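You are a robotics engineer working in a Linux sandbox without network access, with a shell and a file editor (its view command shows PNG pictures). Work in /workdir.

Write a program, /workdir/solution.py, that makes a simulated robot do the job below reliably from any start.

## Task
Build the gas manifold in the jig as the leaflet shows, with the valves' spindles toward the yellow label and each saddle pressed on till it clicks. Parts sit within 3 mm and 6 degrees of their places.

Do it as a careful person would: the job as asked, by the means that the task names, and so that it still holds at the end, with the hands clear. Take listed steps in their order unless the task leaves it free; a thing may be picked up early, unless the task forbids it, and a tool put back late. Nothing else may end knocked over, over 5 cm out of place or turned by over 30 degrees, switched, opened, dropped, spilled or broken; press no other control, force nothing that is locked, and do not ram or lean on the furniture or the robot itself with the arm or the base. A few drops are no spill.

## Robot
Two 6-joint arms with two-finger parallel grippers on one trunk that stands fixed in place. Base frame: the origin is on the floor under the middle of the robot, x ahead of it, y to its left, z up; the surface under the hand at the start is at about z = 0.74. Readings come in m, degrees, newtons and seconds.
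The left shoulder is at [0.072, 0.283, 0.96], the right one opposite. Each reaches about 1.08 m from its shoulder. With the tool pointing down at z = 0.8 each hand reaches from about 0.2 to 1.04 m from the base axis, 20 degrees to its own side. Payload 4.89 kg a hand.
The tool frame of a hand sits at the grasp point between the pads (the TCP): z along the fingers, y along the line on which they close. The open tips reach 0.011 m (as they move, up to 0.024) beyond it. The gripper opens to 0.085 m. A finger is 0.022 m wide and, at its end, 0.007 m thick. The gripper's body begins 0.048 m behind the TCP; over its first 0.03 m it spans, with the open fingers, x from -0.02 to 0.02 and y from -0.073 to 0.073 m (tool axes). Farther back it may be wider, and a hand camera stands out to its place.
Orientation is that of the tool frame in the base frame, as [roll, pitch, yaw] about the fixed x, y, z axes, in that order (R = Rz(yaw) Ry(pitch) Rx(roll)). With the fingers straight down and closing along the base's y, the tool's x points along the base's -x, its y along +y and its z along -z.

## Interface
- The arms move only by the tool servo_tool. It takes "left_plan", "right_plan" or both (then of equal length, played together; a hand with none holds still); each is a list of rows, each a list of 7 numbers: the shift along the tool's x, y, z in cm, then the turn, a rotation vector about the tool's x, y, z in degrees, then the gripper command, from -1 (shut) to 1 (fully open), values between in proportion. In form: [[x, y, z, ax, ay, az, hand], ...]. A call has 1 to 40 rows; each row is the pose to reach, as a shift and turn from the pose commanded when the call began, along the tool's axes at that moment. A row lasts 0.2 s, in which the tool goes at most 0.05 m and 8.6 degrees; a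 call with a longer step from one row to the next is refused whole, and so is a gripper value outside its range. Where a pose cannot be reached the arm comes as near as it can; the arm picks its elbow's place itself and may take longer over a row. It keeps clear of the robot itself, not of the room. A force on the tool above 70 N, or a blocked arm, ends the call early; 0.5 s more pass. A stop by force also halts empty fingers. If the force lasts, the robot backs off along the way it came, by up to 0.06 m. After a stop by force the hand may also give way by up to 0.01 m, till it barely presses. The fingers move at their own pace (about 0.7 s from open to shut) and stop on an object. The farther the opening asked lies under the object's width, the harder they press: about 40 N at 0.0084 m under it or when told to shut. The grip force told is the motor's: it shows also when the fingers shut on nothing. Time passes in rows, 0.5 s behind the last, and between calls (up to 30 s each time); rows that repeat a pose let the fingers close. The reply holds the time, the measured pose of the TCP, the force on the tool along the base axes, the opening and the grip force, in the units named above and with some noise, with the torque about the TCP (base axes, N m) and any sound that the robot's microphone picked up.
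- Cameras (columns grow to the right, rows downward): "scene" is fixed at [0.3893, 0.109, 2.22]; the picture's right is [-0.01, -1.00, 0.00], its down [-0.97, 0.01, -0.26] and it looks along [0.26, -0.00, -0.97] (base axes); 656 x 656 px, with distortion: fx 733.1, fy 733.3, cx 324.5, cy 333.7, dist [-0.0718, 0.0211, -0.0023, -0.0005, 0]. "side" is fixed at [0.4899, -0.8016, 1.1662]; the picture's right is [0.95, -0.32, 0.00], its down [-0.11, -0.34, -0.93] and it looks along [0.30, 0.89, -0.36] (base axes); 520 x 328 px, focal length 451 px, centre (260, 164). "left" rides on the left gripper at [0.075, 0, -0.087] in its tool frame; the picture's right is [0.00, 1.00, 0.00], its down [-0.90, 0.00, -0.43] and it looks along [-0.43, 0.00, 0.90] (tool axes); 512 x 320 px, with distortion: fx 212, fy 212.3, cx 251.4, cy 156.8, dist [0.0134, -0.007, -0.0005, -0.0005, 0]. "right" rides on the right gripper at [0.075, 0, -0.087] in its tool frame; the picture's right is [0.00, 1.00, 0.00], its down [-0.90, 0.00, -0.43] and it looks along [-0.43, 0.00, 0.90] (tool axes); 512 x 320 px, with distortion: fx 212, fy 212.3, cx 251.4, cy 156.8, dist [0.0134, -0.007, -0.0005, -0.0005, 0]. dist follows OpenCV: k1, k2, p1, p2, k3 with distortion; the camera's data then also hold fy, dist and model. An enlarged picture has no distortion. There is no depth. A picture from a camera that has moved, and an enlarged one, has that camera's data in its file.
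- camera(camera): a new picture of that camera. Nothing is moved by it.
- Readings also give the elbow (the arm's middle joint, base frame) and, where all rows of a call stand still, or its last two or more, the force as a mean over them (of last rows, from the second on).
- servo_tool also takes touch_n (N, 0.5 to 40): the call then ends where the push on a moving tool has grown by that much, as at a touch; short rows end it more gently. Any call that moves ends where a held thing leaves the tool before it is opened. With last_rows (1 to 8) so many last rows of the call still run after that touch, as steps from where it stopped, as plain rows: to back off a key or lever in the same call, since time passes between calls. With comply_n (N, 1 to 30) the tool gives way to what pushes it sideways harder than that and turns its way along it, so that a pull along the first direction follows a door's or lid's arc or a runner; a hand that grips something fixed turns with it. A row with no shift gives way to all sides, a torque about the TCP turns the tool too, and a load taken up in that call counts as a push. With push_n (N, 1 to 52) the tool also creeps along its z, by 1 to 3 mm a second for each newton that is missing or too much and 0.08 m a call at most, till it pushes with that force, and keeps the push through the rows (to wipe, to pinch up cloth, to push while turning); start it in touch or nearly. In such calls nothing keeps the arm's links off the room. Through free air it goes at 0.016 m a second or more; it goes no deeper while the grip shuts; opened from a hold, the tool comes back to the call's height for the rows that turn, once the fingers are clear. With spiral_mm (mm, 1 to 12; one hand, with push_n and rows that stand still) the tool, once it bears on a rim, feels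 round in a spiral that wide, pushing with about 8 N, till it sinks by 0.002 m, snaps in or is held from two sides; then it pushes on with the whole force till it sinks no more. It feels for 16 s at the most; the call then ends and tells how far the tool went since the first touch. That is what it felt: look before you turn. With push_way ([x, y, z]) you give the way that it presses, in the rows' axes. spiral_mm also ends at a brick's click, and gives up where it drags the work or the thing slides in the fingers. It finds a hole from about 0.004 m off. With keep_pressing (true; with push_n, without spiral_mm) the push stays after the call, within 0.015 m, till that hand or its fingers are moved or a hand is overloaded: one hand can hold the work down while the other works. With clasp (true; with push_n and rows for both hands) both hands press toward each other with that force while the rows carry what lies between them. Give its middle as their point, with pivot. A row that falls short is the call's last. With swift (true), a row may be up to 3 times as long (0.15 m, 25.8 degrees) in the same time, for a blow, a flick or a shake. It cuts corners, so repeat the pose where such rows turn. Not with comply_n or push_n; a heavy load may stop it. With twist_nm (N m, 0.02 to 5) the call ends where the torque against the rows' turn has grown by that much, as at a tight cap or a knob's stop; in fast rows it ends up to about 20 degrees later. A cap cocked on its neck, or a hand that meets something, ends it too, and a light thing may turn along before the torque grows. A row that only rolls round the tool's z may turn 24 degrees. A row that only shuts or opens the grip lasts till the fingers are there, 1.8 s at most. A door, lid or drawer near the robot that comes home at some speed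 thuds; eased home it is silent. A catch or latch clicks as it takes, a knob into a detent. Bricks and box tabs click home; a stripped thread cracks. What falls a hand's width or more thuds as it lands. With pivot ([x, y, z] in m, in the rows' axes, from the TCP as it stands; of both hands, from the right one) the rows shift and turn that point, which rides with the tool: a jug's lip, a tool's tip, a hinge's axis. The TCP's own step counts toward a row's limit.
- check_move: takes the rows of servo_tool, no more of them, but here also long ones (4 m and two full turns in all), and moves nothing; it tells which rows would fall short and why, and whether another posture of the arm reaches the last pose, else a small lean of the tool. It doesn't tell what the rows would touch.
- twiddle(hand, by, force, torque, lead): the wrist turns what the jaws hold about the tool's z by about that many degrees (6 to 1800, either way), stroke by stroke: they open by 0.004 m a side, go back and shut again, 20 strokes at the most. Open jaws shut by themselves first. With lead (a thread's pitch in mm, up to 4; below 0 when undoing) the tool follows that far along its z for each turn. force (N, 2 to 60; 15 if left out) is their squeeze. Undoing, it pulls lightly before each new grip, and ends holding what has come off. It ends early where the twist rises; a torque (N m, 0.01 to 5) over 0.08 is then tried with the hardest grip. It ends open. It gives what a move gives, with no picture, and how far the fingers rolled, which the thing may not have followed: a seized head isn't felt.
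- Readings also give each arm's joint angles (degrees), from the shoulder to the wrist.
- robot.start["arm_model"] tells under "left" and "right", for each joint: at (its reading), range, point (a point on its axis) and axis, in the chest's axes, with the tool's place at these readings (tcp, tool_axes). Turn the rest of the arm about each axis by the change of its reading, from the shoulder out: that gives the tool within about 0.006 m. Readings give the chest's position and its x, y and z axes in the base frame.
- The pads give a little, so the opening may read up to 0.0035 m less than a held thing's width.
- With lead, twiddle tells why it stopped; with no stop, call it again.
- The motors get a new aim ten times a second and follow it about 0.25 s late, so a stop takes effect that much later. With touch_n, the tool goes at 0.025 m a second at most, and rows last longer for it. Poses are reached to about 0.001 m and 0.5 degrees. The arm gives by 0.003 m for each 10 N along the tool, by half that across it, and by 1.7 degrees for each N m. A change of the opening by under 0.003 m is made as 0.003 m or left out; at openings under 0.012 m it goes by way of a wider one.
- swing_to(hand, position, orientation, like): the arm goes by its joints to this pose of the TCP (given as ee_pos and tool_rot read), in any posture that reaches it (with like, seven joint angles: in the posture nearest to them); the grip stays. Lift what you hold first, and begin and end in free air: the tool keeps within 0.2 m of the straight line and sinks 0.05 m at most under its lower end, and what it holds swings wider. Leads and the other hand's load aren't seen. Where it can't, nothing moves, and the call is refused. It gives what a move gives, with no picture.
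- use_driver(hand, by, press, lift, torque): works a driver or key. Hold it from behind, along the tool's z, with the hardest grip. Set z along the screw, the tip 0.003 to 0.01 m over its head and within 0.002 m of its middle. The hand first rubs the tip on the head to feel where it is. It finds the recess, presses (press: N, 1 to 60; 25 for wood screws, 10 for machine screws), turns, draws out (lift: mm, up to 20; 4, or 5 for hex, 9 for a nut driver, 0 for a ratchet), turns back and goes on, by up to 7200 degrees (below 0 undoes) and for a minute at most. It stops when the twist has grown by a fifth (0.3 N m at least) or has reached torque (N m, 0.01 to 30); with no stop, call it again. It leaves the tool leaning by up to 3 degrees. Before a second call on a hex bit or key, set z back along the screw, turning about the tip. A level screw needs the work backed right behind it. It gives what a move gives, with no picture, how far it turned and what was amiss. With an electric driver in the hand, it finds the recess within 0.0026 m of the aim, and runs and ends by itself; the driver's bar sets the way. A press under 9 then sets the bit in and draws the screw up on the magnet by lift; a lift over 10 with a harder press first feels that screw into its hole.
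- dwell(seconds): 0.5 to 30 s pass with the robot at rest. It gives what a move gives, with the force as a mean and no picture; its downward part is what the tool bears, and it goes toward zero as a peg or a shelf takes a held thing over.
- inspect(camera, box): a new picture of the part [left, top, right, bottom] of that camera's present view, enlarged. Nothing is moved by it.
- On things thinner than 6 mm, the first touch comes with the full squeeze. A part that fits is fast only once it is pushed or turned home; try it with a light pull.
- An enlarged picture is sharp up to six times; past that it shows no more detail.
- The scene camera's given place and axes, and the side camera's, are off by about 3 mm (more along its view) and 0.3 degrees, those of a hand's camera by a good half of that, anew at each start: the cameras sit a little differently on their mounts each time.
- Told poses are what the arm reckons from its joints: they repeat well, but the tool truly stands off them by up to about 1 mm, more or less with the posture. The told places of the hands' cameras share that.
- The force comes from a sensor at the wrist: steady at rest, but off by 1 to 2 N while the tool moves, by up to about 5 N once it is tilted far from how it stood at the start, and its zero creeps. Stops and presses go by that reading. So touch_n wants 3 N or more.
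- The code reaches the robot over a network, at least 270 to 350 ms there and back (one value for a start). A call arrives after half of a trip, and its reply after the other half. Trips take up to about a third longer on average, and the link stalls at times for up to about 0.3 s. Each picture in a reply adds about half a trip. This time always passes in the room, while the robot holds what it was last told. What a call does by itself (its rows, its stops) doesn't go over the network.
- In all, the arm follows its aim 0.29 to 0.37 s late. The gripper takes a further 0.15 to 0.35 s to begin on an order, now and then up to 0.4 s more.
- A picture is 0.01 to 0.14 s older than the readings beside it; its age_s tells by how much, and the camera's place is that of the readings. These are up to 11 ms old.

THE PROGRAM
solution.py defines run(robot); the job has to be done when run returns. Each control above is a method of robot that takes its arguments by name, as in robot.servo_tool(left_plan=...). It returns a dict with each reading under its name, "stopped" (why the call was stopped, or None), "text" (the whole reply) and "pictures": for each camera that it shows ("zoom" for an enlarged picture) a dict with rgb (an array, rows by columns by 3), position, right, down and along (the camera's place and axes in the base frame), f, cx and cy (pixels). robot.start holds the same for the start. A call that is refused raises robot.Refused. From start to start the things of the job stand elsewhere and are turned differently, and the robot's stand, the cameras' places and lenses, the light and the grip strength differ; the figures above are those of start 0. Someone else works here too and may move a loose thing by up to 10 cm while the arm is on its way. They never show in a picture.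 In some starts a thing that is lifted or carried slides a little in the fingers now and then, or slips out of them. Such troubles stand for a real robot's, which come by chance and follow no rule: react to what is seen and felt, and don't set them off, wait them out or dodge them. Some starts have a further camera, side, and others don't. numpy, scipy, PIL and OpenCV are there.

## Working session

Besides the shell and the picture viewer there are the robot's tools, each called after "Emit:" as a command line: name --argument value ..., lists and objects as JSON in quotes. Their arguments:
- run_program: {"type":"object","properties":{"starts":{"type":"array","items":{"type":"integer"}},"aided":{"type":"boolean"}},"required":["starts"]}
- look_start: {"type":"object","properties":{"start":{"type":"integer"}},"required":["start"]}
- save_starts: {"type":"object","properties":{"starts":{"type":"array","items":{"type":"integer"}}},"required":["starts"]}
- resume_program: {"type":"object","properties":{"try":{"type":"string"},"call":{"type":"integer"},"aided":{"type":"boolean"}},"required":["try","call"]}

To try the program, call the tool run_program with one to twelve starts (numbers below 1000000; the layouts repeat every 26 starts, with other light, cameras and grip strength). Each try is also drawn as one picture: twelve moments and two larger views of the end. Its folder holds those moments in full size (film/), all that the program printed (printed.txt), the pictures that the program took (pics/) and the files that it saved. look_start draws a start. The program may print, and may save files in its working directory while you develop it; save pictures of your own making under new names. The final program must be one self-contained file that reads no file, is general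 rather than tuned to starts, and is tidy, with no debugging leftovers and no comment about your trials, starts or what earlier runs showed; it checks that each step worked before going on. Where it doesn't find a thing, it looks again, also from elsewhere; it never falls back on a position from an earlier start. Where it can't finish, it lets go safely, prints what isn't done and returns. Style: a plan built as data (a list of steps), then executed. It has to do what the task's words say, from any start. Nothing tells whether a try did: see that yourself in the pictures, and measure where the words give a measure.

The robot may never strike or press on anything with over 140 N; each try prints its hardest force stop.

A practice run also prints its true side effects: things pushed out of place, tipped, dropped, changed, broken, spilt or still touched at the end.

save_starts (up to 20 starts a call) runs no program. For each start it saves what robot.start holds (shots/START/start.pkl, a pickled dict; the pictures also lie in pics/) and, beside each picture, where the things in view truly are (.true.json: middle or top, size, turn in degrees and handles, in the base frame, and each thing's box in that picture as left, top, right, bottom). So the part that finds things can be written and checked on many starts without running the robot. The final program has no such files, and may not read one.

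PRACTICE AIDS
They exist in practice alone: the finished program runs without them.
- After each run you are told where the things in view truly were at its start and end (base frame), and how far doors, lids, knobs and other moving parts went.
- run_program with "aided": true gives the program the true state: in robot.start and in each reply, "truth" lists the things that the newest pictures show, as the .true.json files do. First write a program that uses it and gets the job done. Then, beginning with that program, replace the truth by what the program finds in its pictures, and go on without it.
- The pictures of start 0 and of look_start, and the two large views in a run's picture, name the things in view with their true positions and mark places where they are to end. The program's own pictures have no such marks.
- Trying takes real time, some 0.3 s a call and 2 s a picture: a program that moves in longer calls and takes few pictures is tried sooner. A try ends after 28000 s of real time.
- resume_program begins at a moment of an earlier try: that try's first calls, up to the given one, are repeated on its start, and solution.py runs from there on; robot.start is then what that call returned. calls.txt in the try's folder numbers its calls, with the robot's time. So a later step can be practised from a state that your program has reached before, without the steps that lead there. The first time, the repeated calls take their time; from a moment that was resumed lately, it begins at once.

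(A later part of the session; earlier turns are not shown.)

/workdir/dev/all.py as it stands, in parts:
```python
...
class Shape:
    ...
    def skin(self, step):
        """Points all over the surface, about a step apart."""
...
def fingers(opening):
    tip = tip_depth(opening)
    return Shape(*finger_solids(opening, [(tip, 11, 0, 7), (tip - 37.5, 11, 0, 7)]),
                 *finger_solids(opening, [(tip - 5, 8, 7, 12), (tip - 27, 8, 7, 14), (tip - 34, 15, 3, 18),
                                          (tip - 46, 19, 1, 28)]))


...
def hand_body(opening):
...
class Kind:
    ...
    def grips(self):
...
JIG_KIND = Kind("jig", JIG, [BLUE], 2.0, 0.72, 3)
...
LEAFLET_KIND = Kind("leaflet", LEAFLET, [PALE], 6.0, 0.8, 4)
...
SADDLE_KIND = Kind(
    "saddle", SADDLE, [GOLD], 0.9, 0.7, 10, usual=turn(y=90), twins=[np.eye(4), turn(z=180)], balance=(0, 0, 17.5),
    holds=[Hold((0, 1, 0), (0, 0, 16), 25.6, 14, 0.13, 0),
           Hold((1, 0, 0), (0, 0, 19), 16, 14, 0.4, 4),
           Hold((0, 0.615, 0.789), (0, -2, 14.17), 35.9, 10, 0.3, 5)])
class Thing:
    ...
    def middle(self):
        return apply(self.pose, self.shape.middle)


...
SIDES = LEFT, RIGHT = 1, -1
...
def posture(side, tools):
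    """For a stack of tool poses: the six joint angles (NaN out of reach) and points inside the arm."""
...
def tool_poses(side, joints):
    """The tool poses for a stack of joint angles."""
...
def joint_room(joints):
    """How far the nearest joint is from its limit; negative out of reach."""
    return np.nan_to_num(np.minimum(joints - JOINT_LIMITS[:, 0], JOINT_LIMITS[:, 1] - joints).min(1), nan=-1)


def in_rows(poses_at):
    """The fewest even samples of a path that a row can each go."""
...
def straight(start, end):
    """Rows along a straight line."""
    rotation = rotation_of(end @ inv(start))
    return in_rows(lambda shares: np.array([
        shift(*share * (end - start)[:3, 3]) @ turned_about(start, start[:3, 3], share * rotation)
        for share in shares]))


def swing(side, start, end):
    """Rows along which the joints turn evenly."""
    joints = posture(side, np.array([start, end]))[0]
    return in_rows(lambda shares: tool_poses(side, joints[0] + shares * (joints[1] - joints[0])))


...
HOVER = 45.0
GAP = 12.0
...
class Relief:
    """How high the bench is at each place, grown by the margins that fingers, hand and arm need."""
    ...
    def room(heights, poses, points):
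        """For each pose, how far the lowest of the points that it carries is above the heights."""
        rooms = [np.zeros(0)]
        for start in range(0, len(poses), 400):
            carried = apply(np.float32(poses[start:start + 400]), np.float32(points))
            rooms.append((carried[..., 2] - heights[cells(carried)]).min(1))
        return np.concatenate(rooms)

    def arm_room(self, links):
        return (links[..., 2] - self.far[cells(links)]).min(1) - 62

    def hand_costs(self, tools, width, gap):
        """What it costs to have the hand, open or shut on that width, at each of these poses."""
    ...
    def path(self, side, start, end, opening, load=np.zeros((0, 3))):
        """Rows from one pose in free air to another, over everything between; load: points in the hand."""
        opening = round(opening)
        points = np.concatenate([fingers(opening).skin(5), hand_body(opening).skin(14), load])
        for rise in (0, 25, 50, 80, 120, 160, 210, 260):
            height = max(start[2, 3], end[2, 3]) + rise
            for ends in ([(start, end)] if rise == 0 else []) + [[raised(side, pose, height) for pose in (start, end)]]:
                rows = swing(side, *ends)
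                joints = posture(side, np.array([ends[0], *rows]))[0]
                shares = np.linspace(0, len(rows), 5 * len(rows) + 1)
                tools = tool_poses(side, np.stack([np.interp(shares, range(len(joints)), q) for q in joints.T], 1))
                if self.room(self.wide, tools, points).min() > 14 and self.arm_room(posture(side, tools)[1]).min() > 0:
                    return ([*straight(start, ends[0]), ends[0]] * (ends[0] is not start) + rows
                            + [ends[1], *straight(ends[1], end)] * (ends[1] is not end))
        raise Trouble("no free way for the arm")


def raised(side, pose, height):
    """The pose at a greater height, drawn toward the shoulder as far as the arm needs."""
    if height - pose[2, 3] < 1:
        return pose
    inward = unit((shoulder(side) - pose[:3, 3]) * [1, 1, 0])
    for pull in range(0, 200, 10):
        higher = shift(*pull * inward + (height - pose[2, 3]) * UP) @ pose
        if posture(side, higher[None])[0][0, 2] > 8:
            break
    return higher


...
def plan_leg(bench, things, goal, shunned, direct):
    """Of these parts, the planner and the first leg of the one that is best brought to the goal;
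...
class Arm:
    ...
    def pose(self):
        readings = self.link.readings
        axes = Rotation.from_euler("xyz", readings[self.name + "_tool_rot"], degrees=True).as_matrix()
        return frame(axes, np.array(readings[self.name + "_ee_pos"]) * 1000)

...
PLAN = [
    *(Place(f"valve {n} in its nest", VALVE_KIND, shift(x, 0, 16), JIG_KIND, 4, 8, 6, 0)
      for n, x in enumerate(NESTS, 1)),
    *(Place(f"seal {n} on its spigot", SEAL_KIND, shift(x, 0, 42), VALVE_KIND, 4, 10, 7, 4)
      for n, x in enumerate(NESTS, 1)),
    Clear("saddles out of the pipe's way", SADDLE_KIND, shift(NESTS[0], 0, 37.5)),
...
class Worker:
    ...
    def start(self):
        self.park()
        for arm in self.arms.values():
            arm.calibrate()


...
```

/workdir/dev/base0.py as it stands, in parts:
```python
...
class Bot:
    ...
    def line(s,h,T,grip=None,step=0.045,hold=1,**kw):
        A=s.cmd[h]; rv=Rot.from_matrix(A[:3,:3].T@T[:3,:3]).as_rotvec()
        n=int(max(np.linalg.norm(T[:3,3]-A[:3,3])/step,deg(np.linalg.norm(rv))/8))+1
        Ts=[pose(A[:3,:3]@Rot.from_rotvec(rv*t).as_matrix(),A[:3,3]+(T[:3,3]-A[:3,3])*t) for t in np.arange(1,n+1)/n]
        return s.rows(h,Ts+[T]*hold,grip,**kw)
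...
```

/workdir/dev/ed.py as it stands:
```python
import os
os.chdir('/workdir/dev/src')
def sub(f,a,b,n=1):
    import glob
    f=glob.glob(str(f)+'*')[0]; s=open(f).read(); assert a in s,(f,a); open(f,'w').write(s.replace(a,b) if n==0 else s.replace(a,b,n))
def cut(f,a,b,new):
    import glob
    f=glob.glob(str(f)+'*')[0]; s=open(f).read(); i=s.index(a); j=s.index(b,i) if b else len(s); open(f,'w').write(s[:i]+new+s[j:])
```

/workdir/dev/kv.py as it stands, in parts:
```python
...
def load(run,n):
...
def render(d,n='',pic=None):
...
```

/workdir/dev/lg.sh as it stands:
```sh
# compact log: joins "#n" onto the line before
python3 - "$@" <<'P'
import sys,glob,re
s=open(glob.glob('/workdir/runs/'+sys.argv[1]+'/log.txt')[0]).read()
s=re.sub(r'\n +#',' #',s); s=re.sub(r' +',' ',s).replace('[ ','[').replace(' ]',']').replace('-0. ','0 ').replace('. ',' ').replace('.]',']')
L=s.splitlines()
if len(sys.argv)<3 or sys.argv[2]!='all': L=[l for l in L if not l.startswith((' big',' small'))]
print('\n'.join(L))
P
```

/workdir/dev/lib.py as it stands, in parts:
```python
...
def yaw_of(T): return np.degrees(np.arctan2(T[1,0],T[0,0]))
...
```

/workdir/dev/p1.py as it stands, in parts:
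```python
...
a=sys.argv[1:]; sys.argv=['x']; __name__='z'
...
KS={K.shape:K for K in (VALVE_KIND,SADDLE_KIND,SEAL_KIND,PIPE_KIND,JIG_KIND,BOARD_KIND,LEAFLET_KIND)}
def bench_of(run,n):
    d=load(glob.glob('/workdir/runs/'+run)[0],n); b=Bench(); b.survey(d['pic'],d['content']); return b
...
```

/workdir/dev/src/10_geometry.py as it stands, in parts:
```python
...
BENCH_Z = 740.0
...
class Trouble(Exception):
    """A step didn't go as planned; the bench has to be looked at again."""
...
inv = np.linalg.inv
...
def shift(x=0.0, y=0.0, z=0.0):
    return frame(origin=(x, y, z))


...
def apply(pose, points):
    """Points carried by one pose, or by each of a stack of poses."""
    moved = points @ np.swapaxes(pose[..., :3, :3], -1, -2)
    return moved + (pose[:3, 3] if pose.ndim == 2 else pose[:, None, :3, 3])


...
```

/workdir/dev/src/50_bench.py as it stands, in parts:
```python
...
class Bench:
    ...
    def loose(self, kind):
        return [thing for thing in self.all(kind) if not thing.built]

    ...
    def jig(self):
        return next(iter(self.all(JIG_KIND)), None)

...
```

View /workdir/runs/023_start54/film.png

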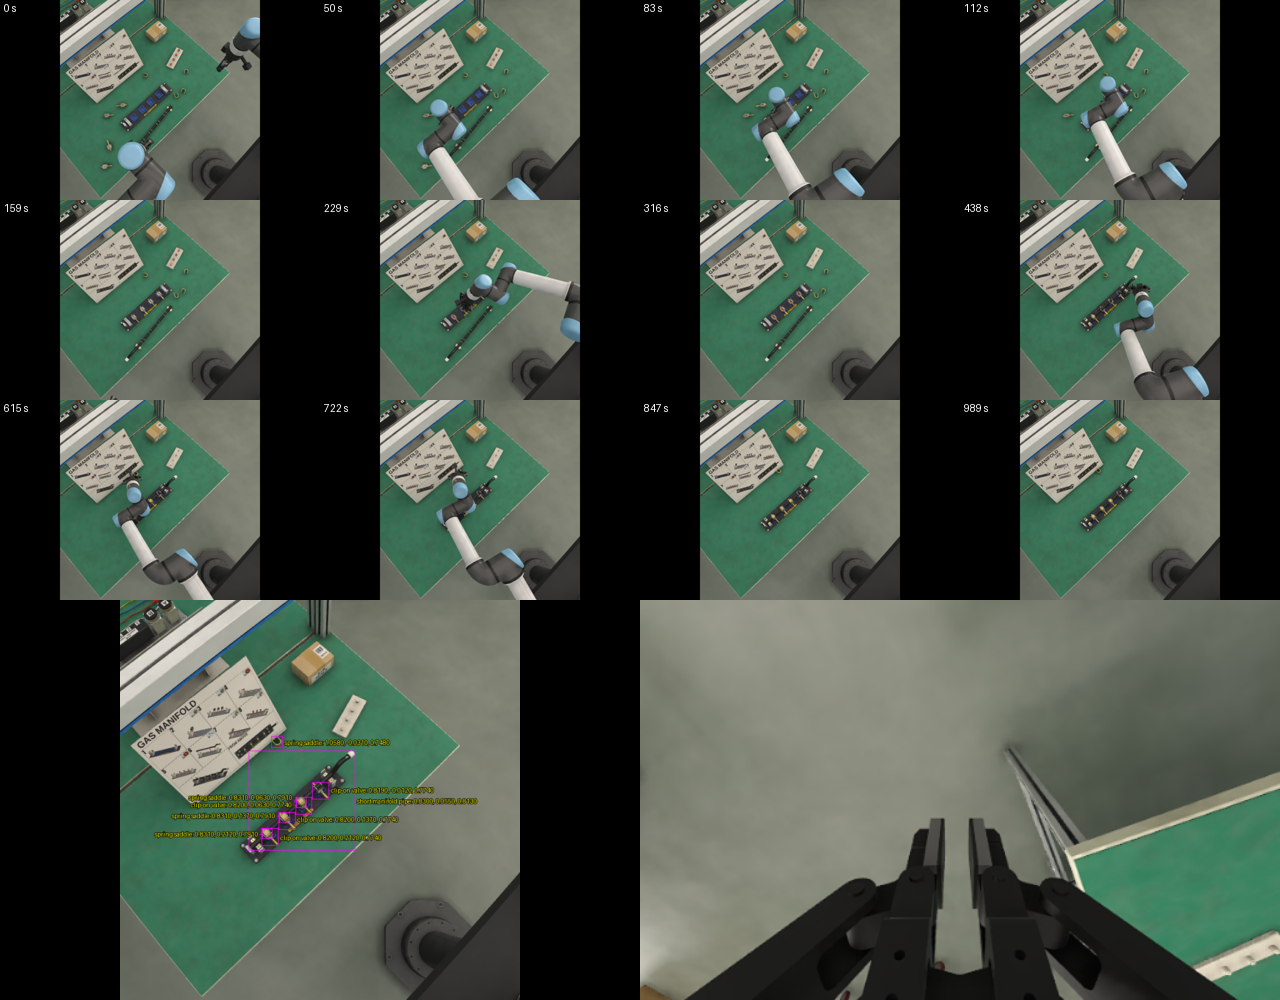

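```bash
cd /workdir && sh dev/lg.sh 023_start54 all | sed -n '/LEG t 564/,$p' | head -40; ls runs/023_start54 | tail -20; cat dev/p3.py; cat dev/lib.py; cat dev/kv.py; grep -n "LEAFLET" -A8 dev/src/20_shapes.py | head -60
```

```text
LEG t 564.7 saddle 4 over its valve R [1014 -35] w 25.6 c 10.8 tilt [-30 60] [700 -130]
 look saddle 0.97 [0.1 0.2 0.1] [0 0 0.1] #54
 shut 25.5 33.2 [0 -0.7 -0.2]
 !! ['heard: thud'] stopped in row 6 (right hand): the held thing left the tool; the commanded pose is now the measured one
 aside False 15.9 [983 -48 970]
TROUBLE saddle 4 over its valve: stopped in row 6 (right hand): the held thing left the tool; the commanded pose is now the measured one
 big seal board 0.81 [953 -287]
 small saddle 0.7 [1069 -2 748]
 small saddle 0.26 [811 -71 799]
 small saddle 0.37 [807 258 785]
 small valve 0.34 [824 -12 781] #55
NUDGE t 591.0 saddle [1053 -2 748] L [0.6 -0.4 -0.7] [-12 -46 0]
 pushed [-13.5 -46.6 0.4]
 big seal board 0.82 [953 -287]
 small saddle 0.69 [1068 -33 748]
 small saddle 0.29 [812 -71 799]
 small saddle 0.37 [807 258 785]
 small valve 0.34 [824 -12 781] #56
NUDGE t 633.0 saddle [1053 -33 748] R [0.4 0.2 -0.9] [6 6 0]
 pushed [5 5.3 -0.5]
 big seal board 0.81 [953 -287]
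 small saddle 0.74 [1069 -33 748]
 small saddle 0.25 [811 -54 785]
 small saddle 0.38 [807 258 785]
 small valve 0.35 [824 -12 781] #57
NUDGE t 668.0 saddle [1054 -32 748] R [0.4 0.6 -0.7] [7 4 0]
 pushed [6.6 4.1 0.5]
 big seal board 0.82 [953 -287]
 small saddle 0.72 [1069 -32 748]
 small saddle 0.24 [811 -54 785]
 small saddle 0.38 [807 258 785]
 small saddle 0.31 [823 -11 809] #58
NUDGE t 702.0 saddle [1054 -32 748] L [0.6 -0.4 -0.7] [6 -23 0]
 pushed [1.7 -11.5 0.8]
 big seal board 0.81 [953 -287]
 small saddle 0.73 [1069 -35 748]
 small saddle 0.25 [811 -54 785]
 small saddle 0.35 [807 258 785]
 small valve 0.34 [824 -12 781] #59
NUDGE t 739.3 saddle [1054 -34 748] R [0.4 0.2 -0.9] [4 7 0]
k050.pkl
k051.pkl
k052.pkl
k053.pkl
k054.pkl
k055.pkl
k056.pkl
k057.pkl
k058.pkl
k059.pkl
k060.pkl
k061.pkl
k062.pkl
k063.pkl
k064.pkl
k065.pkl
log.txt
pics
printed.txt
solution.py
import sys
A=sys.argv[1:]; sys.argv=['x']
exec(open('/workdir/dev/p1.py').read())
if 0:
  for K in (VALVE_KIND,SEAL_KIND,SADDLE_KIND,PIPE_KIND): print(K.name,len(K.grips().costs),[(round(t),r[2,:3].round(1).tolist()) for t,r in K.rests])
for s in A:
    r,n=s.split(':'); run=r[:3]+'_start'+r[3:]; d=load('/workdir/runs/'+run,n)
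    b=bench_of(run,1); b.bare|=b.top&~b.clutter
    far=[t for t in b.things if t.kind in (LEAFLET_KIND,BOARD_KIND)]+[t for t in b.all(PIPE_KIND) if not any(o.shape is PIPE for o in d['O'])]
    b.things=far+[Thing(KS[o.shape],o.pose) for o in d['O'] if KS[o.shape] not in (LEAFLET_KIND,BOARD_KIND)]
    t=Thing(KS[d['T'].shape],d['T'].pose); b.things.append(t); t0=time.time()
    goal=b.jig.pose@shift(NESTS[3],0,{VALVE:16,SEAL:46,SADDLE:37.5}[t.shape])
    for o in b.things: o.built=o is not t and o.middle[2]>770 and o.kind not in (JIG_KIND,LEAFLET_KIND)
    try:
        side,st,en=Nudger(b,t).stroke([]); print(s,side,st[:3,2].round(1),st[:3,3].round(),(en-st)[:3,3].round(),'%.0fs'%(time.time()-t0)); continue
        p,leg=plan_leg(b,[t],goal,[],True); print(s,'%.1f'%leg.cost,leg.width,leg.steady,leg.end[:3,3].round(),t.pose[2,:3].round(1),leg.end[2,:3].round(1),(leg.start@leg.grip)[2,:3].round(1),(leg.end@leg.grip)[2,:3].round(1),'%.0fs'%(time.time()-t0))
    except Trouble as e: print(s,e,'%.0fs'%(time.time()-t0))
import sys,glob,pickle,json,time
sys.path.insert(0,'/workdir')
from mont import mont
def LOG(*a): pass
def KEEP(*a,**k): pass
exec(compile(''.join(open(f).read() for f in sorted(glob.glob('/workdir/dev/src/*.py'))),'/workdir/dev/all.py','exec'))
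open('/workdir/dev/all.py','w').write(''.join(open(f).read() for f in sorted(glob.glob('/workdir/dev/src/*.py'))))
def yaw_of(T): return np.degrees(np.arctan2(T[1,0],T[0,0]))
def draw(pic,things,others=(),im=None,col=(255,0,255)):
    im=np.clip(pic.rgb,0,255).astype(np.uint8) if im is None else im
    for t in things:
        for u,v in np.round(pic.trace(t,others,3).pixels).astype(int): im[v,u]=col
    return im
# usage: kv.py run out cols width n1 n2 ...   (viewer for k###.pkl)
exec(open('/workdir/dev/lib.py').read())
def load(run,n):
    d=pickle.load(open(f'{run}/k{int(n):03d}.pkl','rb'))
    if 'pics' not in d:
        ints=[(a,b) for a,b in d['others'] if isinstance(a,int)]
        d['pics']=[dict(d,hand=ints and ints[0])]; d['others']=[(a,b) for a,b in d['others'] if isinstance(a,str)]
    d['P']=[]
    for p in d['pics']:
        pic=Picture(cv2.imdecode(p['jpg'],1),p['pose'],p['focal'],p['centre'])
        if p['hand']: pic.hand=[Placed(s(p['hand'][0]),p['hand'][1]) for s in (fingers,hand_body)]
        d['P'].append(pic)
    d['pic']=d['P'][0]
    d['O']=[Placed(globals()[a],b) for a,b in d['others']]
    if d['thing']: d['T']=Placed(globals()[d['thing'][0]],d['thing'][1])
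    return d
def render(d,n='',pic=None):
    pic=pic or d['pic']
    im=np.clip(pic.rgb,0,255).astype(np.uint8).copy()
    if d['thing']:
        if 'prior' in d: draw(pic,[Placed(d['T'].shape,d['prior'])],d['O']+pic.hand,im,(0,255,255))
        draw(pic,[d['T']],d['O']+pic.hand,im)
    elif d['name']!='examine': draw(pic,d['O'],[],im)
    cv2.putText(im,f"{n} {d['name']}",(5,20),0,0.7,(255,255,0),2)
    return im
if __name__=='__main__':
    run=glob.glob('/workdir/runs/'+sys.argv[1]+'*')[0]
    ds=[(load(run,n),n) for n in sys.argv[5:]]
    mont([render(d,n,p) for d,n in ds for p in d['P']],'/workdir/v/'+sys.argv[2]+'.png',int(sys.argv[3]),int(sys.argv[4]) or None)
143:LEAFLET = Shape(prism(PALE, 0, (-211, 211), [(0, 0), (153, 266), (155, 265), (2, 0)]),
144-                prism(PALE, 2, (0, 2), rect(211, 95, (0, 97))))
145-VALVE = Shape(
146-    loft(PALE, [section(2, z, bevelled(13 - inset, 14.7 - inset, 1.01 - inset))
147-                for z, inset in ((0, 1), (1, 0), (19, 0), (20, 1))]),
148-    prism(PALE, 0, (-11, 11), [(-10, 20), (10, 20), (10, 24.45), (8.3, 26), (-8.3, 26), (-10, 24.45)]),
149-    *(prism(PALE, 1, (9.5 * b, 13.5 * b), np.array([(8.6, 20), (12.5, 20), (12.5, 26), (10.95, 26), (8.6, 22.3)]) * [a, 1])
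150-      for a in BOTH for b in BOTH),
151-    lathe(GOLD, 2, [(26, 4.03), (33.5, 4.03), (36, 2.9)]),
```

```bash
cd /workdir && cat dev/p2.py; cat dev/p1.py | head -60; cat dev/src/20_shapes.py | sed -n '95,209p'
```

```text
import sys
A=sys.argv[1:]; sys.argv=['x']
exec(open('/workdir/dev/p1.py').read())
from scipy.spatial import cKDTree
import copy
def scenario(b0,K,rng):
    b=copy.copy(b0); b.things=[copy.copy(t) for t in b0.things]; J=b.jig.pose
    def build(kind,seats):
        for t,s in zip(b.loose(kind),seats): t.pose=J@s; t.built=True
    n=rng.integers(4); stage=[VALVE_KIND,SEAL_KIND,SADDLE_KIND].index(K)
    build(VALVE_KIND,[shift(x,0,16) for x in NESTS][:n if stage==0 else 4])
    if stage>=1: build(SEAL_KIND,[shift(x,0,42) for x in NESTS][:n if stage==1 else 4])
    if stage>=2: build(PIPE_KIND,[PIPE_SEAT]); build(SADDLE_KIND,[shift(x,0,35.8) for x in NESTS][:n])
    t=b.loose(K)[0]; seat=shift(NESTS[n],0,(16,46,37.5)[stage]); src=t.middle; dst=(J@seat)[:3,3]
    tree=cKDTree(np.concatenate([apply(o.pose,o.shape.skin(2)) for o in b.things if o is not t]))
    while True:
        s=np.clip(rng.uniform(-0.3,1.5),0,1); p=src+(dst-src)*s+rng.normal(0,35,3)
        w=np.array([r[0] for r in K.rests])**2; rest=K.rests[rng.choice(len(w),p=w/w.sum())][1]
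        z=BENCH_Z+(8.2 if (abs(apply(inv(J),p)[:2])<(204,40)).all() else 0)
        for o in b.all(BOARD_KIND):
            if (abs(apply(inv(o.pose),p)[:2])<(84,28)).all(): z=BENCH_Z+8
        if (abs(apply(inv(J),p)[0]-np.array([*NESTS,-165,-175,160]))<20).any() and abs(apply(inv(J),p)[1])<22: continue
        pose=shift(p[0],p[1],z)@turn(z=rng.uniform(0,360))@rest; sk=apply(pose,K.shape.skin(2))
        if tree.query(sk[sk[:,2]>z+2])[0].min()>1.5 and b.top[cells(sk)].all(): break
    b.bare=b.bare|(b.top&~b.clutter); t.pose=pose
    return b,t,J@seat
if A[0]=='mc':
    K=dict(v=VALVE_KIND,r=SEAL_KIND,s=SADDLE_KIND)[A[1]]; rng=np.random.default_rng(int(A[3]))
    B=[bench_of(r,1) for r in ('018_start11','018_start9','018_start12')]; bad=0; T=0; legs=[]
    for i in range(int(A[2])):
        b,t,goal=scenario(B[i%3],K,rng); t0=time.time()
        out=''; sh=[]
        for k in range(4):
            plan=plan_leg(b,[t],goal,[],True)
            if plan: legs.append(round(plan[1].cost)); out+=' ok'*(k>0)+' open'*(not plan[1].steady); break
            if k==0: out='%d %s %s'%(i,apply(inv(b.jig.pose),t.middle).round(),t.pose[2,:3].round(1))
            try: side,st,en=Nudger(b,t).stroke(sh); sh.append((side,st))
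            except Trouble: out+=' STUCK'; bad+=1; break
            d=(en-st)[:3,3]; d-=4*unit(d); t.pose=shift(*d)@t.pose; out+=' %s'%(d@b.jig.pose[:3,:3])[:2].round()
        else: bad+=1
        if out: print(out,'%.0fs'%(time.time()-t0),flush=True)
        T=max(T,time.time()-t0)
    print('bad',bad,'of',A[2],'tmax %.0f'%T,'costs',np.percentile(legs,[25,50,75,95]))
import sys
a=sys.argv[1:]; sys.argv=['x']; __name__='z'
exec(open('/workdir/dev/kv.py').read())
def LOG(*a): pass
KS={K.shape:K for K in (VALVE_KIND,SADDLE_KIND,SEAL_KIND,PIPE_KIND,JIG_KIND,BOARD_KIND,LEAFLET_KIND)}
def bench_of(run,n):
    d=load(glob.glob('/workdir/runs/'+run)[0],n); b=Bench(); b.survey(d['pic'],d['content']); return b
if __name__=='z' and a and a[0]=='one':
    b=bench_of(a[1],a[2])
    for t in b.things: print(t.kind.name,t.middle.round(),t.pose[2,:3].round(2))
    for t in b.all(VALVE_KIND):
        goal=b.jig.pose@shift(NESTS[3],0,16); t0=time.time(); p=Planner(b,t,goal,[],True)
        g=p.grips; ok=np.isfinite(p.take)
        print(len(g.costs),[(w,ok[:,g.widths==w].sum(1).tolist()) for w in np.unique(g.widths)],time.time()-t0)
        try: 
            p,leg=plan_leg(b,[t],goal,[],True); print(leg.cost,leg.width,leg.end[:3,3],leg.end[2,:3].round(1),time.time()-t0)
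        except Trouble as e: print(e,time.time()-t0)

    def outline(self, eye, step):
        """Points, a step apart, and directions on the edges that may show from the eye."""
        front = np.einsum("ekj,ej->ek", self.edge_normals, eye - self.edges[:, 0]) > 0
        shown = np.flatnonzero((front[:, 0] != front[:, 1]) | (front[:, 0] & self.creased))
        ends = np.cumsum(self.lengths[shown])
        marks = np.arange(step / 2, ends[-1], step)
        index = np.searchsorted(ends, marks)
        edges = self.edges[shown[index]]
        ways = unit(edges[:, 1] - edges[:, 0])
        return edges[:, 1] - ways * (ends[index] - marks)[:, None], ways


NESTS = (-112.5, -37.5, 37.5, 112.5)
POST_TOP = 44
PIPE_SEAT = shift(z=POST_TOP)
PEGS = (-63, -21, 21, 63)
BOTH = (-1, 1)


def bevelled(a, b, bevel):
    return [(-a, bevel - b), (bevel - a, -b), (a - bevel, -b), (a, bevel - b),
            (a, b - bevel), (a - bevel, b), (bevel - a, b), (-a, b - bevel)]


def bent_tube(colour, radius, line):
    """A tube along a line of (x, z) points."""
    line = np.array([(x, 0, z) for x, z in line], float)
    across = np.cross(unit(np.gradient(line, axis=0)), [0, 1, 0])
    return loft(colour, [[point + a * side + [0, b, 0] for a, b in circle(radius)]
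                         for point, side in zip(line, across)])


# The jig's x runs toward the pipe's inlet and its y away from the label. Each part is
# described as it sits in the jig, with z = 0 under it.
LABEL = prism(GOLD, 2, (8.2, 8.4), rect(55, 5, (0, -33)))
JIG = Shape(
    prism(DARK, 2, (0, 8.2), rect(204.6, 40.5)),
    LABEL,
    prism(PALE, 1, (-12, 12), [(-180.8, 8.2), (-190.9, 8.2), (-190.9, 67.8), (-184.8, 67.8), (-180.8, 62.8)]),
    *(channel(PALE, 160 * side, 9, [((28, 59.1), (24.6, 59.1)), ((28, 53.2), (20.65, 53.2)),
                                    ((28, 8.2), (20.65, POST_TOP))]) for side in BOTH),
    *(loft(BLUE, [section(2, z, rect(19.7 - inset, 21.65 - inset, (x, 0)))
                  for z, inset in ((8.2, 0), (24, 0), (24, 3.55), (19.85, 6.1), (16, 6.1))])
      for x in NESTS))
BOARD = Shape(
    loft(PALE, [section(2, z, rect(84 - inset, 28 - inset)) for z, inset in ((0, 0), (6, 0), (8, 2))]),
    *(lathe(PALE, 2, [(8, 6), (20, 6)], (x, 0)) for x in PEGS))
LEAFLET = Shape(prism(PALE, 0, (-211, 211), [(0, 0), (153, 266), (155, 265), (2, 0)]),
                prism(PALE, 2, (0, 2), rect(211, 95, (0, 97))))
VALVE = Shape(
    loft(PALE, [section(2, z, bevelled(13 - inset, 14.7 - inset, 1.01 - inset))
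                for z, inset in ((0, 1), (1, 0), (19, 0), (20, 1))]),
    prism(PALE, 0, (-11, 11), [(-10, 20), (10, 20), (10, 24.45), (8.3, 26), (-8.3, 26), (-10, 24.45)]),
    *(prism(PALE, 1, (9.5 * b, 13.5 * b), np.array([(8.6, 20), (12.5, 20), (12.5, 26), (10.95, 26), (8.6, 22.3)]) * [a, 1])
      for a in BOTH for b in BOTH),
    lathe(GOLD, 2, [(26, 4.03), (33.5, 4.03), (36, 2.9)]),
    lathe(DARK, 2, [(35.9, 2), (36.05, 2)]),
    lathe(PALE, 1, [(-14.7, 5.3), (-20.7, 5.3)], (0, 14)),
    lathe(GOLD, 1, [(-20.7, 3.2), (-45.7, 3.2)], (0, 14)),
    lathe(GOLD, 1, [(14.7, 4.83), (23.6, 4.83)], (0, 14), sides=6))
SEAL = Shape(lathe(RED, 2, [(0, 4.4), (0, 7.78), (5, 7.78), (5, 4.4)], sides=24, ring=True))
PIPE = Shape(
    lathe(DARK, 0, [(-179.7, 8.95), (-171, 8.95)], (0, 11.1)),
    bent_tube(DARK, 8.12, [(-171, 11.1), (160, 11.1), (168, 11.3), (176, 14), (187, 23), (199, 39), (210, 46),
                           (220, 46), (231, 42.5), (242, 37), (252, 35)]),
    lathe(PALE, 0, [(252, 10), (269.6, 10)], (0, 35)),
    *(lathe(PALE, 0, [(x + 10.3 * side, 8.2), (x + 11.6 * side, 8.2)], (0, 11.1)) for x in NESTS for side in BOTH),
    *(prism(PALE, 2, (0, 2.2), rect(6.6, 19.55, (160 * side, 0))) for side in BOTH))
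SADDLE = Shape(
    channel(GOLD, 0, 8, [((13.03, 0), (11.9, 0)), ((12.98, 2.5), (10.5, 2.5)), ((12.63, 21.9), (10.58, 21.9)),
                         ((12.03, 26), (9.3, 23.33)), ((6, 30.7), (4.65, 28.55))]),
    *(prism(DARK, 1, (12.7 * side, 13.05 * side), rect(4, 2.25, (0, 5.65))) for side in BOTH))


def tip_depth(opening):
    """How far the finger tips reach beyond the tool's origin."""
    return np.sqrt(57.5 ** 2 - (opening / 2 - 5.7) ** 2) - 33


def finger_solids(opening, sections):
    """Both fingers' share of (z, half width, inner y, outer y) sections, y counted from the pads."""
    return [loft(DARK, [section(2, z, rect(half, (outer - inner) / 2, (0, side * (opening + inner + outer) / 2)))
                        for z, half, inner, outer in sections]) for side in BOTH]


def pads(opening):
    """The rubber pads, and the strip of their backing that the hand's camera sees."""
    tip = tip_depth(opening)
    corner = circle(4, (7, tip - 4), 16)[:5]
    rubber = [(11, tip - 37.5), *corner, *corner[::-1] * [-1, 1], (-11, tip - 37.5)]
    backing = [*rubber[:5], (7.4, tip - 37.5)]
    return Shape(*(prism(DARK, 1, side * (opening / 2 + np.array(span)), outline)
                   for side in BOTH for span, outline in (((0, 1.4), rubber), ((1.4, 6.7), backing))))


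@lru_cache(None)
def fingers(opening):
    tip = tip_depth(opening)
    return Shape(*finger_solids(opening, [(tip, 11, 0, 7), (tip - 37.5, 11, 0, 7)]),
                 *finger_solids(opening, [(tip - 5, 8, 7, 12), (tip - 27, 8, 7, 14), (tip - 34, 15, 3, 18),
                                          (tip - 46, 19, 1, 28)]))


@lru_cache(None)
def hand_body(opening):
    half = opening / 2
    return Shape(
        *finger_solids(opening, [(tip_depth(opening) - 46, 20, 1, 28), (-52, 20, 3 - 0.6 * half, 46.5 - 0.37 * half)]),
        loft(DARK, [section(2, z, rect(20, y)) for z, y in ((-52, 46.5 + 0.63 * half), (-78, 61 + 0.28 * half))]),
        lathe(DARK, 2, [(-72, 30), (-90, 39), (-200, 42)], sides=12),
        prism(DARK, 2, (-115, -82), rect(28, 15, (67, 0))),
        prism(DARK, 2, (-115, -72), rect(13, 15, (-44, 0))))
```

```bash
cd /workdir && cat > dev/p4.py <<'E'
import sys
A=sys.argv[1:]; sys.argv=['x']
exec(open('/workdir/dev/p1.py').read())
d=load('/workdir/runs/023_start54',55)
im=render(d); cv2.imwrite('/workdir/v/a.png',cv2.cvtColor(cv2.resize(im,None,fx=0.75,fy=0.75),cv2.COLOR_RGB2BGR))
b=bench_of('023_start54',1)
b.things=[Thing(KS[o.shape],o.pose) for o in d['O']]
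for o in b.things:
    o.built=o.middle[2]>770 and o.kind not in (JIG_KIND,LEAFLET_KIND); print(o.kind.name,o.middle.round(),o.pose[:3,3].round(),round(yaw_of(o.pose)),o.built)
b.bare|=b.top&~b.clutter
t=b.loose(SADDLE_KIND)[0]
g=t.kind.grips()
R=Relief(b,t)
tools=((t.pose@np.array(t.kind.twins))[:,None]@g.poses).reshape(-1,4,4); W=np.tile(g.widths,2)
ok=tools[:,2,2]<-0.48
print(len(tools),ok.sum())
hc=np.full(len(tools),np.inf)
for w in np.unique(W): 
    i=np.flatnonzero((W==w)&ok); hc[i]=R.hand_costs(tools[i],w,GAP)
print('hand ok',np.isfinite(hc).sum())
for side in SIDES:
    j,l=posture(side,tools); r=joint_room(j); r2=joint_room(posture(side,shift(z=HOVER)@tools)[0]); c=R.arm_room(l)
    print(side,(ok&(r>0)).sum(),(ok&(r>0)&(r2>0)).sum(),(ok&(r>0)&(r2>0)&(c>0)).sum(),(np.isfinite(hc)&(r>0)).sum(),(np.isfinite(hc)&(r>0)&(r2>0)).sum())
    seen=set()
    for i in np.flatnonzero(ok&(r>0)):
        k=(W[i],tuple(tools[i,:3,2].round(2)),tuple(tools[i,:3,0].round(1)))
        if k not in seen:
            seen.add(k); print('  ',k[0],np.array(k[1]),np.array(k[2]),round(r[i]),round(r2[i]),round(c[i]),hc[i].round(1), R.room(R.tight,tools[i:i+1],np.concatenate([fingers(round(W[i]+GAP)).corners])).round(),R.room(R.wide,tools[i:i+1],hand_body(round(W[i]+GAP)).skin(14)).round())
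E
python3 dev/p4.py
```

```text
leaflet [1172.  118.  873.] [1076.  120.  740.] -92 False
jig [830. 100. 773.] [830. 100. 739.] -90 False
seal [830. 138. 784.] [830. 138. 781.] -90 True
seal [830.  63. 784.] [830.  63. 781.] -90 True
seal [829. 213. 784.] [829. 213. 781.] -90 True
seal [830. -12. 784.] [830. -12. 781.] -90 True
valve [818. 213. 773.] [829. 213. 755.] -90 True
valve [819.  63. 773.] [830.  63. 755.] -90 True
valve [819. -12. 773.] [830. -12. 755.] -90 True
valve [819. 138. 773.] [830. 138. 755.] -90 True
pipe [830.  55. 810.] [830. 100. 783.] -90 True
saddle [829. 213. 792.] [829. 213. 777.] -90 True
saddle [830.  63. 792.] [830.  63. 777.] -90 True
saddle [830. 138. 792.] [830. 138. 777.] -90 True
seal board [ 953. -287.  750.] [ 953. -287.  740.] -72 False
saddle [1053.   -2.  748.] [1069.   -2.  748.] -121 False
17298 5492
hand ok 284
1 0 0 0 0 0
-1 0 0 0 0 0
```

View /workdir/v/a.png

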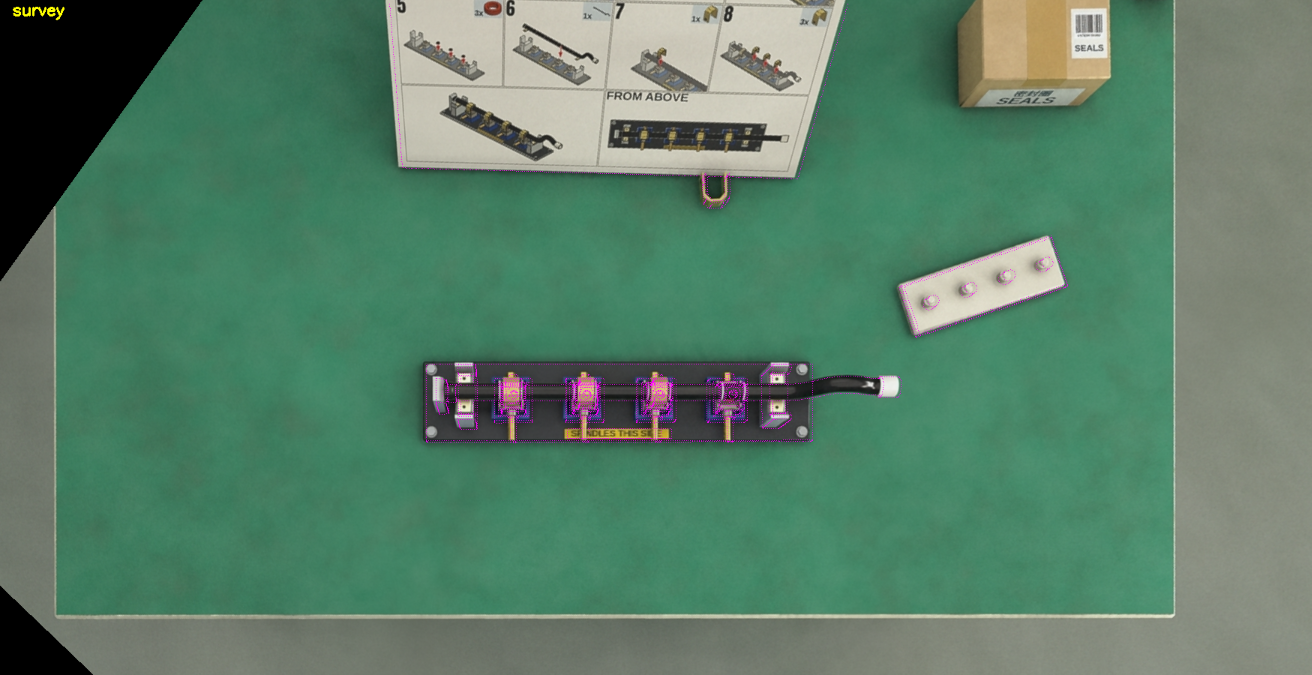

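```bash
cd /workdir && nproc && cat > dev/p5.py <<'E'
import sys
A=sys.argv[1:]; sys.argv=['x']
exec(open('/workdir/dev/p1.py').read())
# dry run of the whole job: carry heights
out=[]
for run in A:
    b=bench_of(run,1); b.bare|=b.top&~b.clutter; J=b.jig.pose; line=[]
    for step in PLAN:
        if not isinstance(step,Place): continue
        loose=b.loose(step.kind)
        for k in range(4):
            if not loose: break
            goal=J@shift(z=step.drop)@step.seat
            pl=plan_leg(b,loose,goal,[],True)
            if not pl: line.append('NONE'); loose[0].pose=J@step.seat; loose[0].built=True; break
            p,leg=pl; t=p.thing; t.pose=leg.start
            pts=apply(inv(leg.grip),t.shape.skin(4))
            t0=time.time()
            s=shift(z=HOVER)@leg.start@leg.grip
            rows=Relief(b,t).path(leg.side,s,shift(z=HOVER)@leg.end@leg.grip,leg.width,pts)
            low=apply(np.array([s,*rows]),pts)[...,2].min(1)-BENCH_Z
            line.append('%s%s:%d/%d(%d)'%(step.kind.name[:3],'' if leg.final else '*',low.max(),low.mean(),len(rows)))
            t.pose=leg.end; loose=[t]
            if leg.final: t.pose=J@step.seat; t.built=True; break
    print(run,' '.join(line),flush=True)
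E
for r in "017_start3 017_start4 017_start6" "018_start8 018_start9 018_start12" "023_start11 023_start10 023_start52" "023_start53 023_start54 023_start57"; do python3 dev/p5.py $r 2>&1 | tail -4 & done; wait; ls runs | grep -E "^01[78]"
```

```text
2
  File "/workdir/dev/p5.py", line 7, in <module>
    b=bench_of(run,1); b.bare|=b.top&~b.clutter; J=b.jig.pose; line=[]
  File "<string>", line 7, in bench_of
IndexError: list index out of range
023_start53 val:88/81(12) val:86/82(15) val:61/52(9) val*:44/34(11) val:86/79(23) sea:90/63(32) sea:90/60(32) sea:91/80(37) sea:91/82(39) pip:90/82(5) sad:134/117(29) sad*:125/108(17) sad:134/104(23) sad*:70/68(25) sad:109/90(23) sad*:45/45(16) sad:164/121(23)
023_start54 val:86/83(24) val:88/83(15) val:60/53(16) val:60/53(9) sea:91/63(32) sea:91/56(29) sea:90/72(32) sea:115/97(35) pip:94/90(25) sad:164/119(22) sad:134/108(33) sad:115/98(30) sad*:205/146(25) sad:82/77(6)
023_start57 val:86/78(8) val:60/53(5) val:86/83(21) val*:44/32(12) val:85/78(23) sea:90/59(30) sea:90/60(32) sea:90/76(36) sea:90/78(3) pip:89/87(24) sad:109/77(20) sad:164/123(23) sad*:70/44(32) sad:109/99(25) sad*:70/65(9) sad:84/76(24)
023_start11 val:61/53(17) val:86/84(28) val:85/78(37) val*:44/37(30) val:85/81(16) sea:91/65(32) sea:116/97(35) sea:115/94(33) sea:115/94(34) pip:88/68(25) sad:84/75(23) sad:167/116(22) sad*:95/57(20) sad:137/119(13) sad*:95/81(16) sad:134/99(23)
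023_start10 val:60/53(20) val:86/83(20) val:61/53(12) val:61/53(21) sea:90/60(31) sea:90/55(26) sea:116/93(27) sea:116/92(29) pip:89/87(23) sad*:95/73(22) sad:107/98(28) sad*:99/85(13) sad:134/100(22) sad*:125/95(35) sad:82/56(22) NONE
023_start52 val:88/84(23) val:86/81(14) val:86/82(16) val:60/52(11) sea:90/63(32) sea:90/55(26) sea:115/93(31) sea:115/96(35) pip:91/88(26) sad:109/92(31) sad:84/76(23) sad*:125/113(22) sad:134/101(23) sad*:133/112(14) sad:134/95(23)
017_start3 val:87/78(8) val:86/79(9) val:61/53(17) val:86/79(16) sea:91/60(31) sea:91/62(32) sea:116/98(37) sea:116/95(35) pip:89/66(3) sad:109/73(19) sad:204/147(24) sad:84/73(24) sad*:95/62(21) sad:132/117(13)
017_start4 val:86/82(16) val:86/82(16) val:86/81(14) val:60/53(14) sea:91/77(10) sea:91/65(38) sea:90/71(27) sea:90/76(6) pip:90/88(27) sad:84/74(20) sad:134/108(33) sad*:70/51(20) sad:164/132(24) sad*:101/87(14) sad:134/90(20)
017_start6 val:86/82(16) val:92/86(20) val:86/82(17) val:85/78(34) sea:91/75(11) sea:91/54(22) sea:90/55(34) sea:90/83(8) pip:89/87(25) sad:111/95(24) sad*:95/84(26) sad:134/95(23) sad*:45/45(21) sad:134/95(23) sad*:125/111(17) sad:84/76(24)
017_start3
017_start4
017_start6
017_start8
018_start10
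018_start11
018_start12
018_start26
018_start27
018_start28
018_start31
018_start9
```

```bash
cd /workdir && cp -r dev/src dev/src_023 && cat > /tmp/e1.py <<'E'
exec(open('/workdir/dev/ed.py').read())
cut(60,'def swing(side, start, end):',None,'''def swing(side, start, end, even):
    """Rows along which the joints turn evenly; if even, the height changes evenly too, without a dip."""
    joints = posture(side, np.array([start, end]))[0]

    def poses_at(shares):
        poses = tool_poses(side, joints[0] + shares * (joints[1] - joints[0]))
        if even:
            poses[:, 2, 3] = start[2, 3] + shares[:, 0] * (end - start)[2, 3]
        return poses

    return in_rows(poses_at)


''')
cut(70,'        for rise in (0, 25, 50','def raised','''        for rise in (0, 25, 50, 80, 120, 160, 210, 260):
            height = max(start[2, 3], end[2, 3]) + rise
            choices = [(start, end)] * (rise == 0) + [[raised(side, pose, height) for pose in (start, end)]]
            for (first, last), even in itertools.product(choices, (True, False)):
                rows = swing(side, first, last, even)
                if self.is_free(side, [first, *rows], points):
                    return ([*straight(start, first), first] * (first is not start) + rows
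                            + [last, *straight(last, end)] * (last is not end))
        raise Trouble("no free way for the arm")

    def is_free(self, side, rows, points):
        """Whether the arm can play the rows, and keeps itself and the points that it carries clear of everything."""
        joints = posture(side, np.array(rows))[0]
        if not joint_room(joints[1:-1]).min(initial=0) >= min(0, joint_room(joints[[0, -1]]).min()) or np.isnan(joints).any():
            return False
        shares = np.linspace(0, len(rows) - 1, 5 * len(rows))
        tools = tool_poses(side, np.stack([np.interp(shares, range(len(rows)), angles) for angles in joints.T], 1))
        return self.room(self.wide, tools, points).min() > 14 and self.arm_room(posture(side, tools)[1]).min() > 0


''')
E
python3 /tmp/e1.py; for r in "017_start3 017_start4 017_start6 018_start9" "023_start11 023_start53 023_start54 023_start57"; do python3 dev/p5.py $r 2>&1 | tail -4 & done; wait
```

```text
023_start11 val:61/53(17) val:86/83(28) val:85/80(37) val*:44/41(30) val:85/81(16) sea:91/77(32) sea:91/87(32) sea:90/74(28) sea:90/74(29) pip:88/71(25) sad:82/57(21) sad:112/97(20) sad*:44/36(14) sad:132/117(13) sad*:95/85(16) sad:84/74(19)
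023_start53 val:85/80(12) val:85/81(15) val:61/52(9) val*:44/43(11) val:86/82(23) sea:90/75(32) sea:90/75(32) sea:91/75(35) sea:91/75(37) pip:88/81(5) sad:134/121(29) sad*:125/110(17) sad:109/97(22) sad*:70/68(25) sad:109/98(23) sad*:44/44(16) sad:109/96(21)
023_start54 val:86/83(24) val:86/81(15) val:60/52(16) val:60/52(9) sea:91/75(32) sea:91/74(29) sea:90/74(30) sea:90/74(30) pip:88/87(25) sad:109/96(20) sad:109/98(32) sad:115/102(30) sad*:125/108(21) sad:82/77(6)
023_start57 val:85/78(8) val:60/52(5) val:85/82(21) val*:44/43(12) val:85/82(23) sea:90/74(30) sea:90/75(32) sea:90/75(34) sea:90/77(3) pip:88/87(24) sad:84/74(17) sad:109/96(21) sad*:44/38(28) sad:109/99(25) sad*:70/64(9) sad:84/76(24)
017_start3 val:86/78(8) val:86/79(9) val:61/53(17) val:61/59(14) sea:91/74(31) sea:91/74(32) sea:91/75(32) sea:91/74(30) pip:89/67(3) sad:84/73(16) sad:134/117(21) sad:82/57(22) sad*:44/36(15) sad:132/117(13)
017_start4 val:86/82(16) val:86/82(16) val:85/81(14) val:60/52(14) sea:91/77(10) sea:91/77(38) sea:90/75(27) sea:90/77(6) pip:88/87(27) sad:84/76(20) sad:109/98(32) sad*:44/40(16) sad:134/119(23) sad*:95/84(14) sad:84/73(16)
017_start6 val:86/82(16) val:86/82(20) val:85/82(17) val:85/81(34) sea:91/77(11) sea:91/74(22) sea:90/74(34) sea:90/77(6) pip:88/87(25) sad:111/100(24) sad*:95/87(26) sad:84/73(19) sad*:44/44(21) sad:84/73(19) sad*:125/110(17) sad:84/76(24)
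018_start9 val:86/81(13) val:86/82(18) val:85/83(27) val:85/82(31) sea:91/77(13) sea:91/77(10) sea:90/87(37) sea:90/74(34) pip:88/81(5) sad:109/97(21) sad*:95/89(26) sad:84/73(19) sad*:125/111(17) sad:84/73(15) sad*:125/111(17) sad:84/76(24)
```

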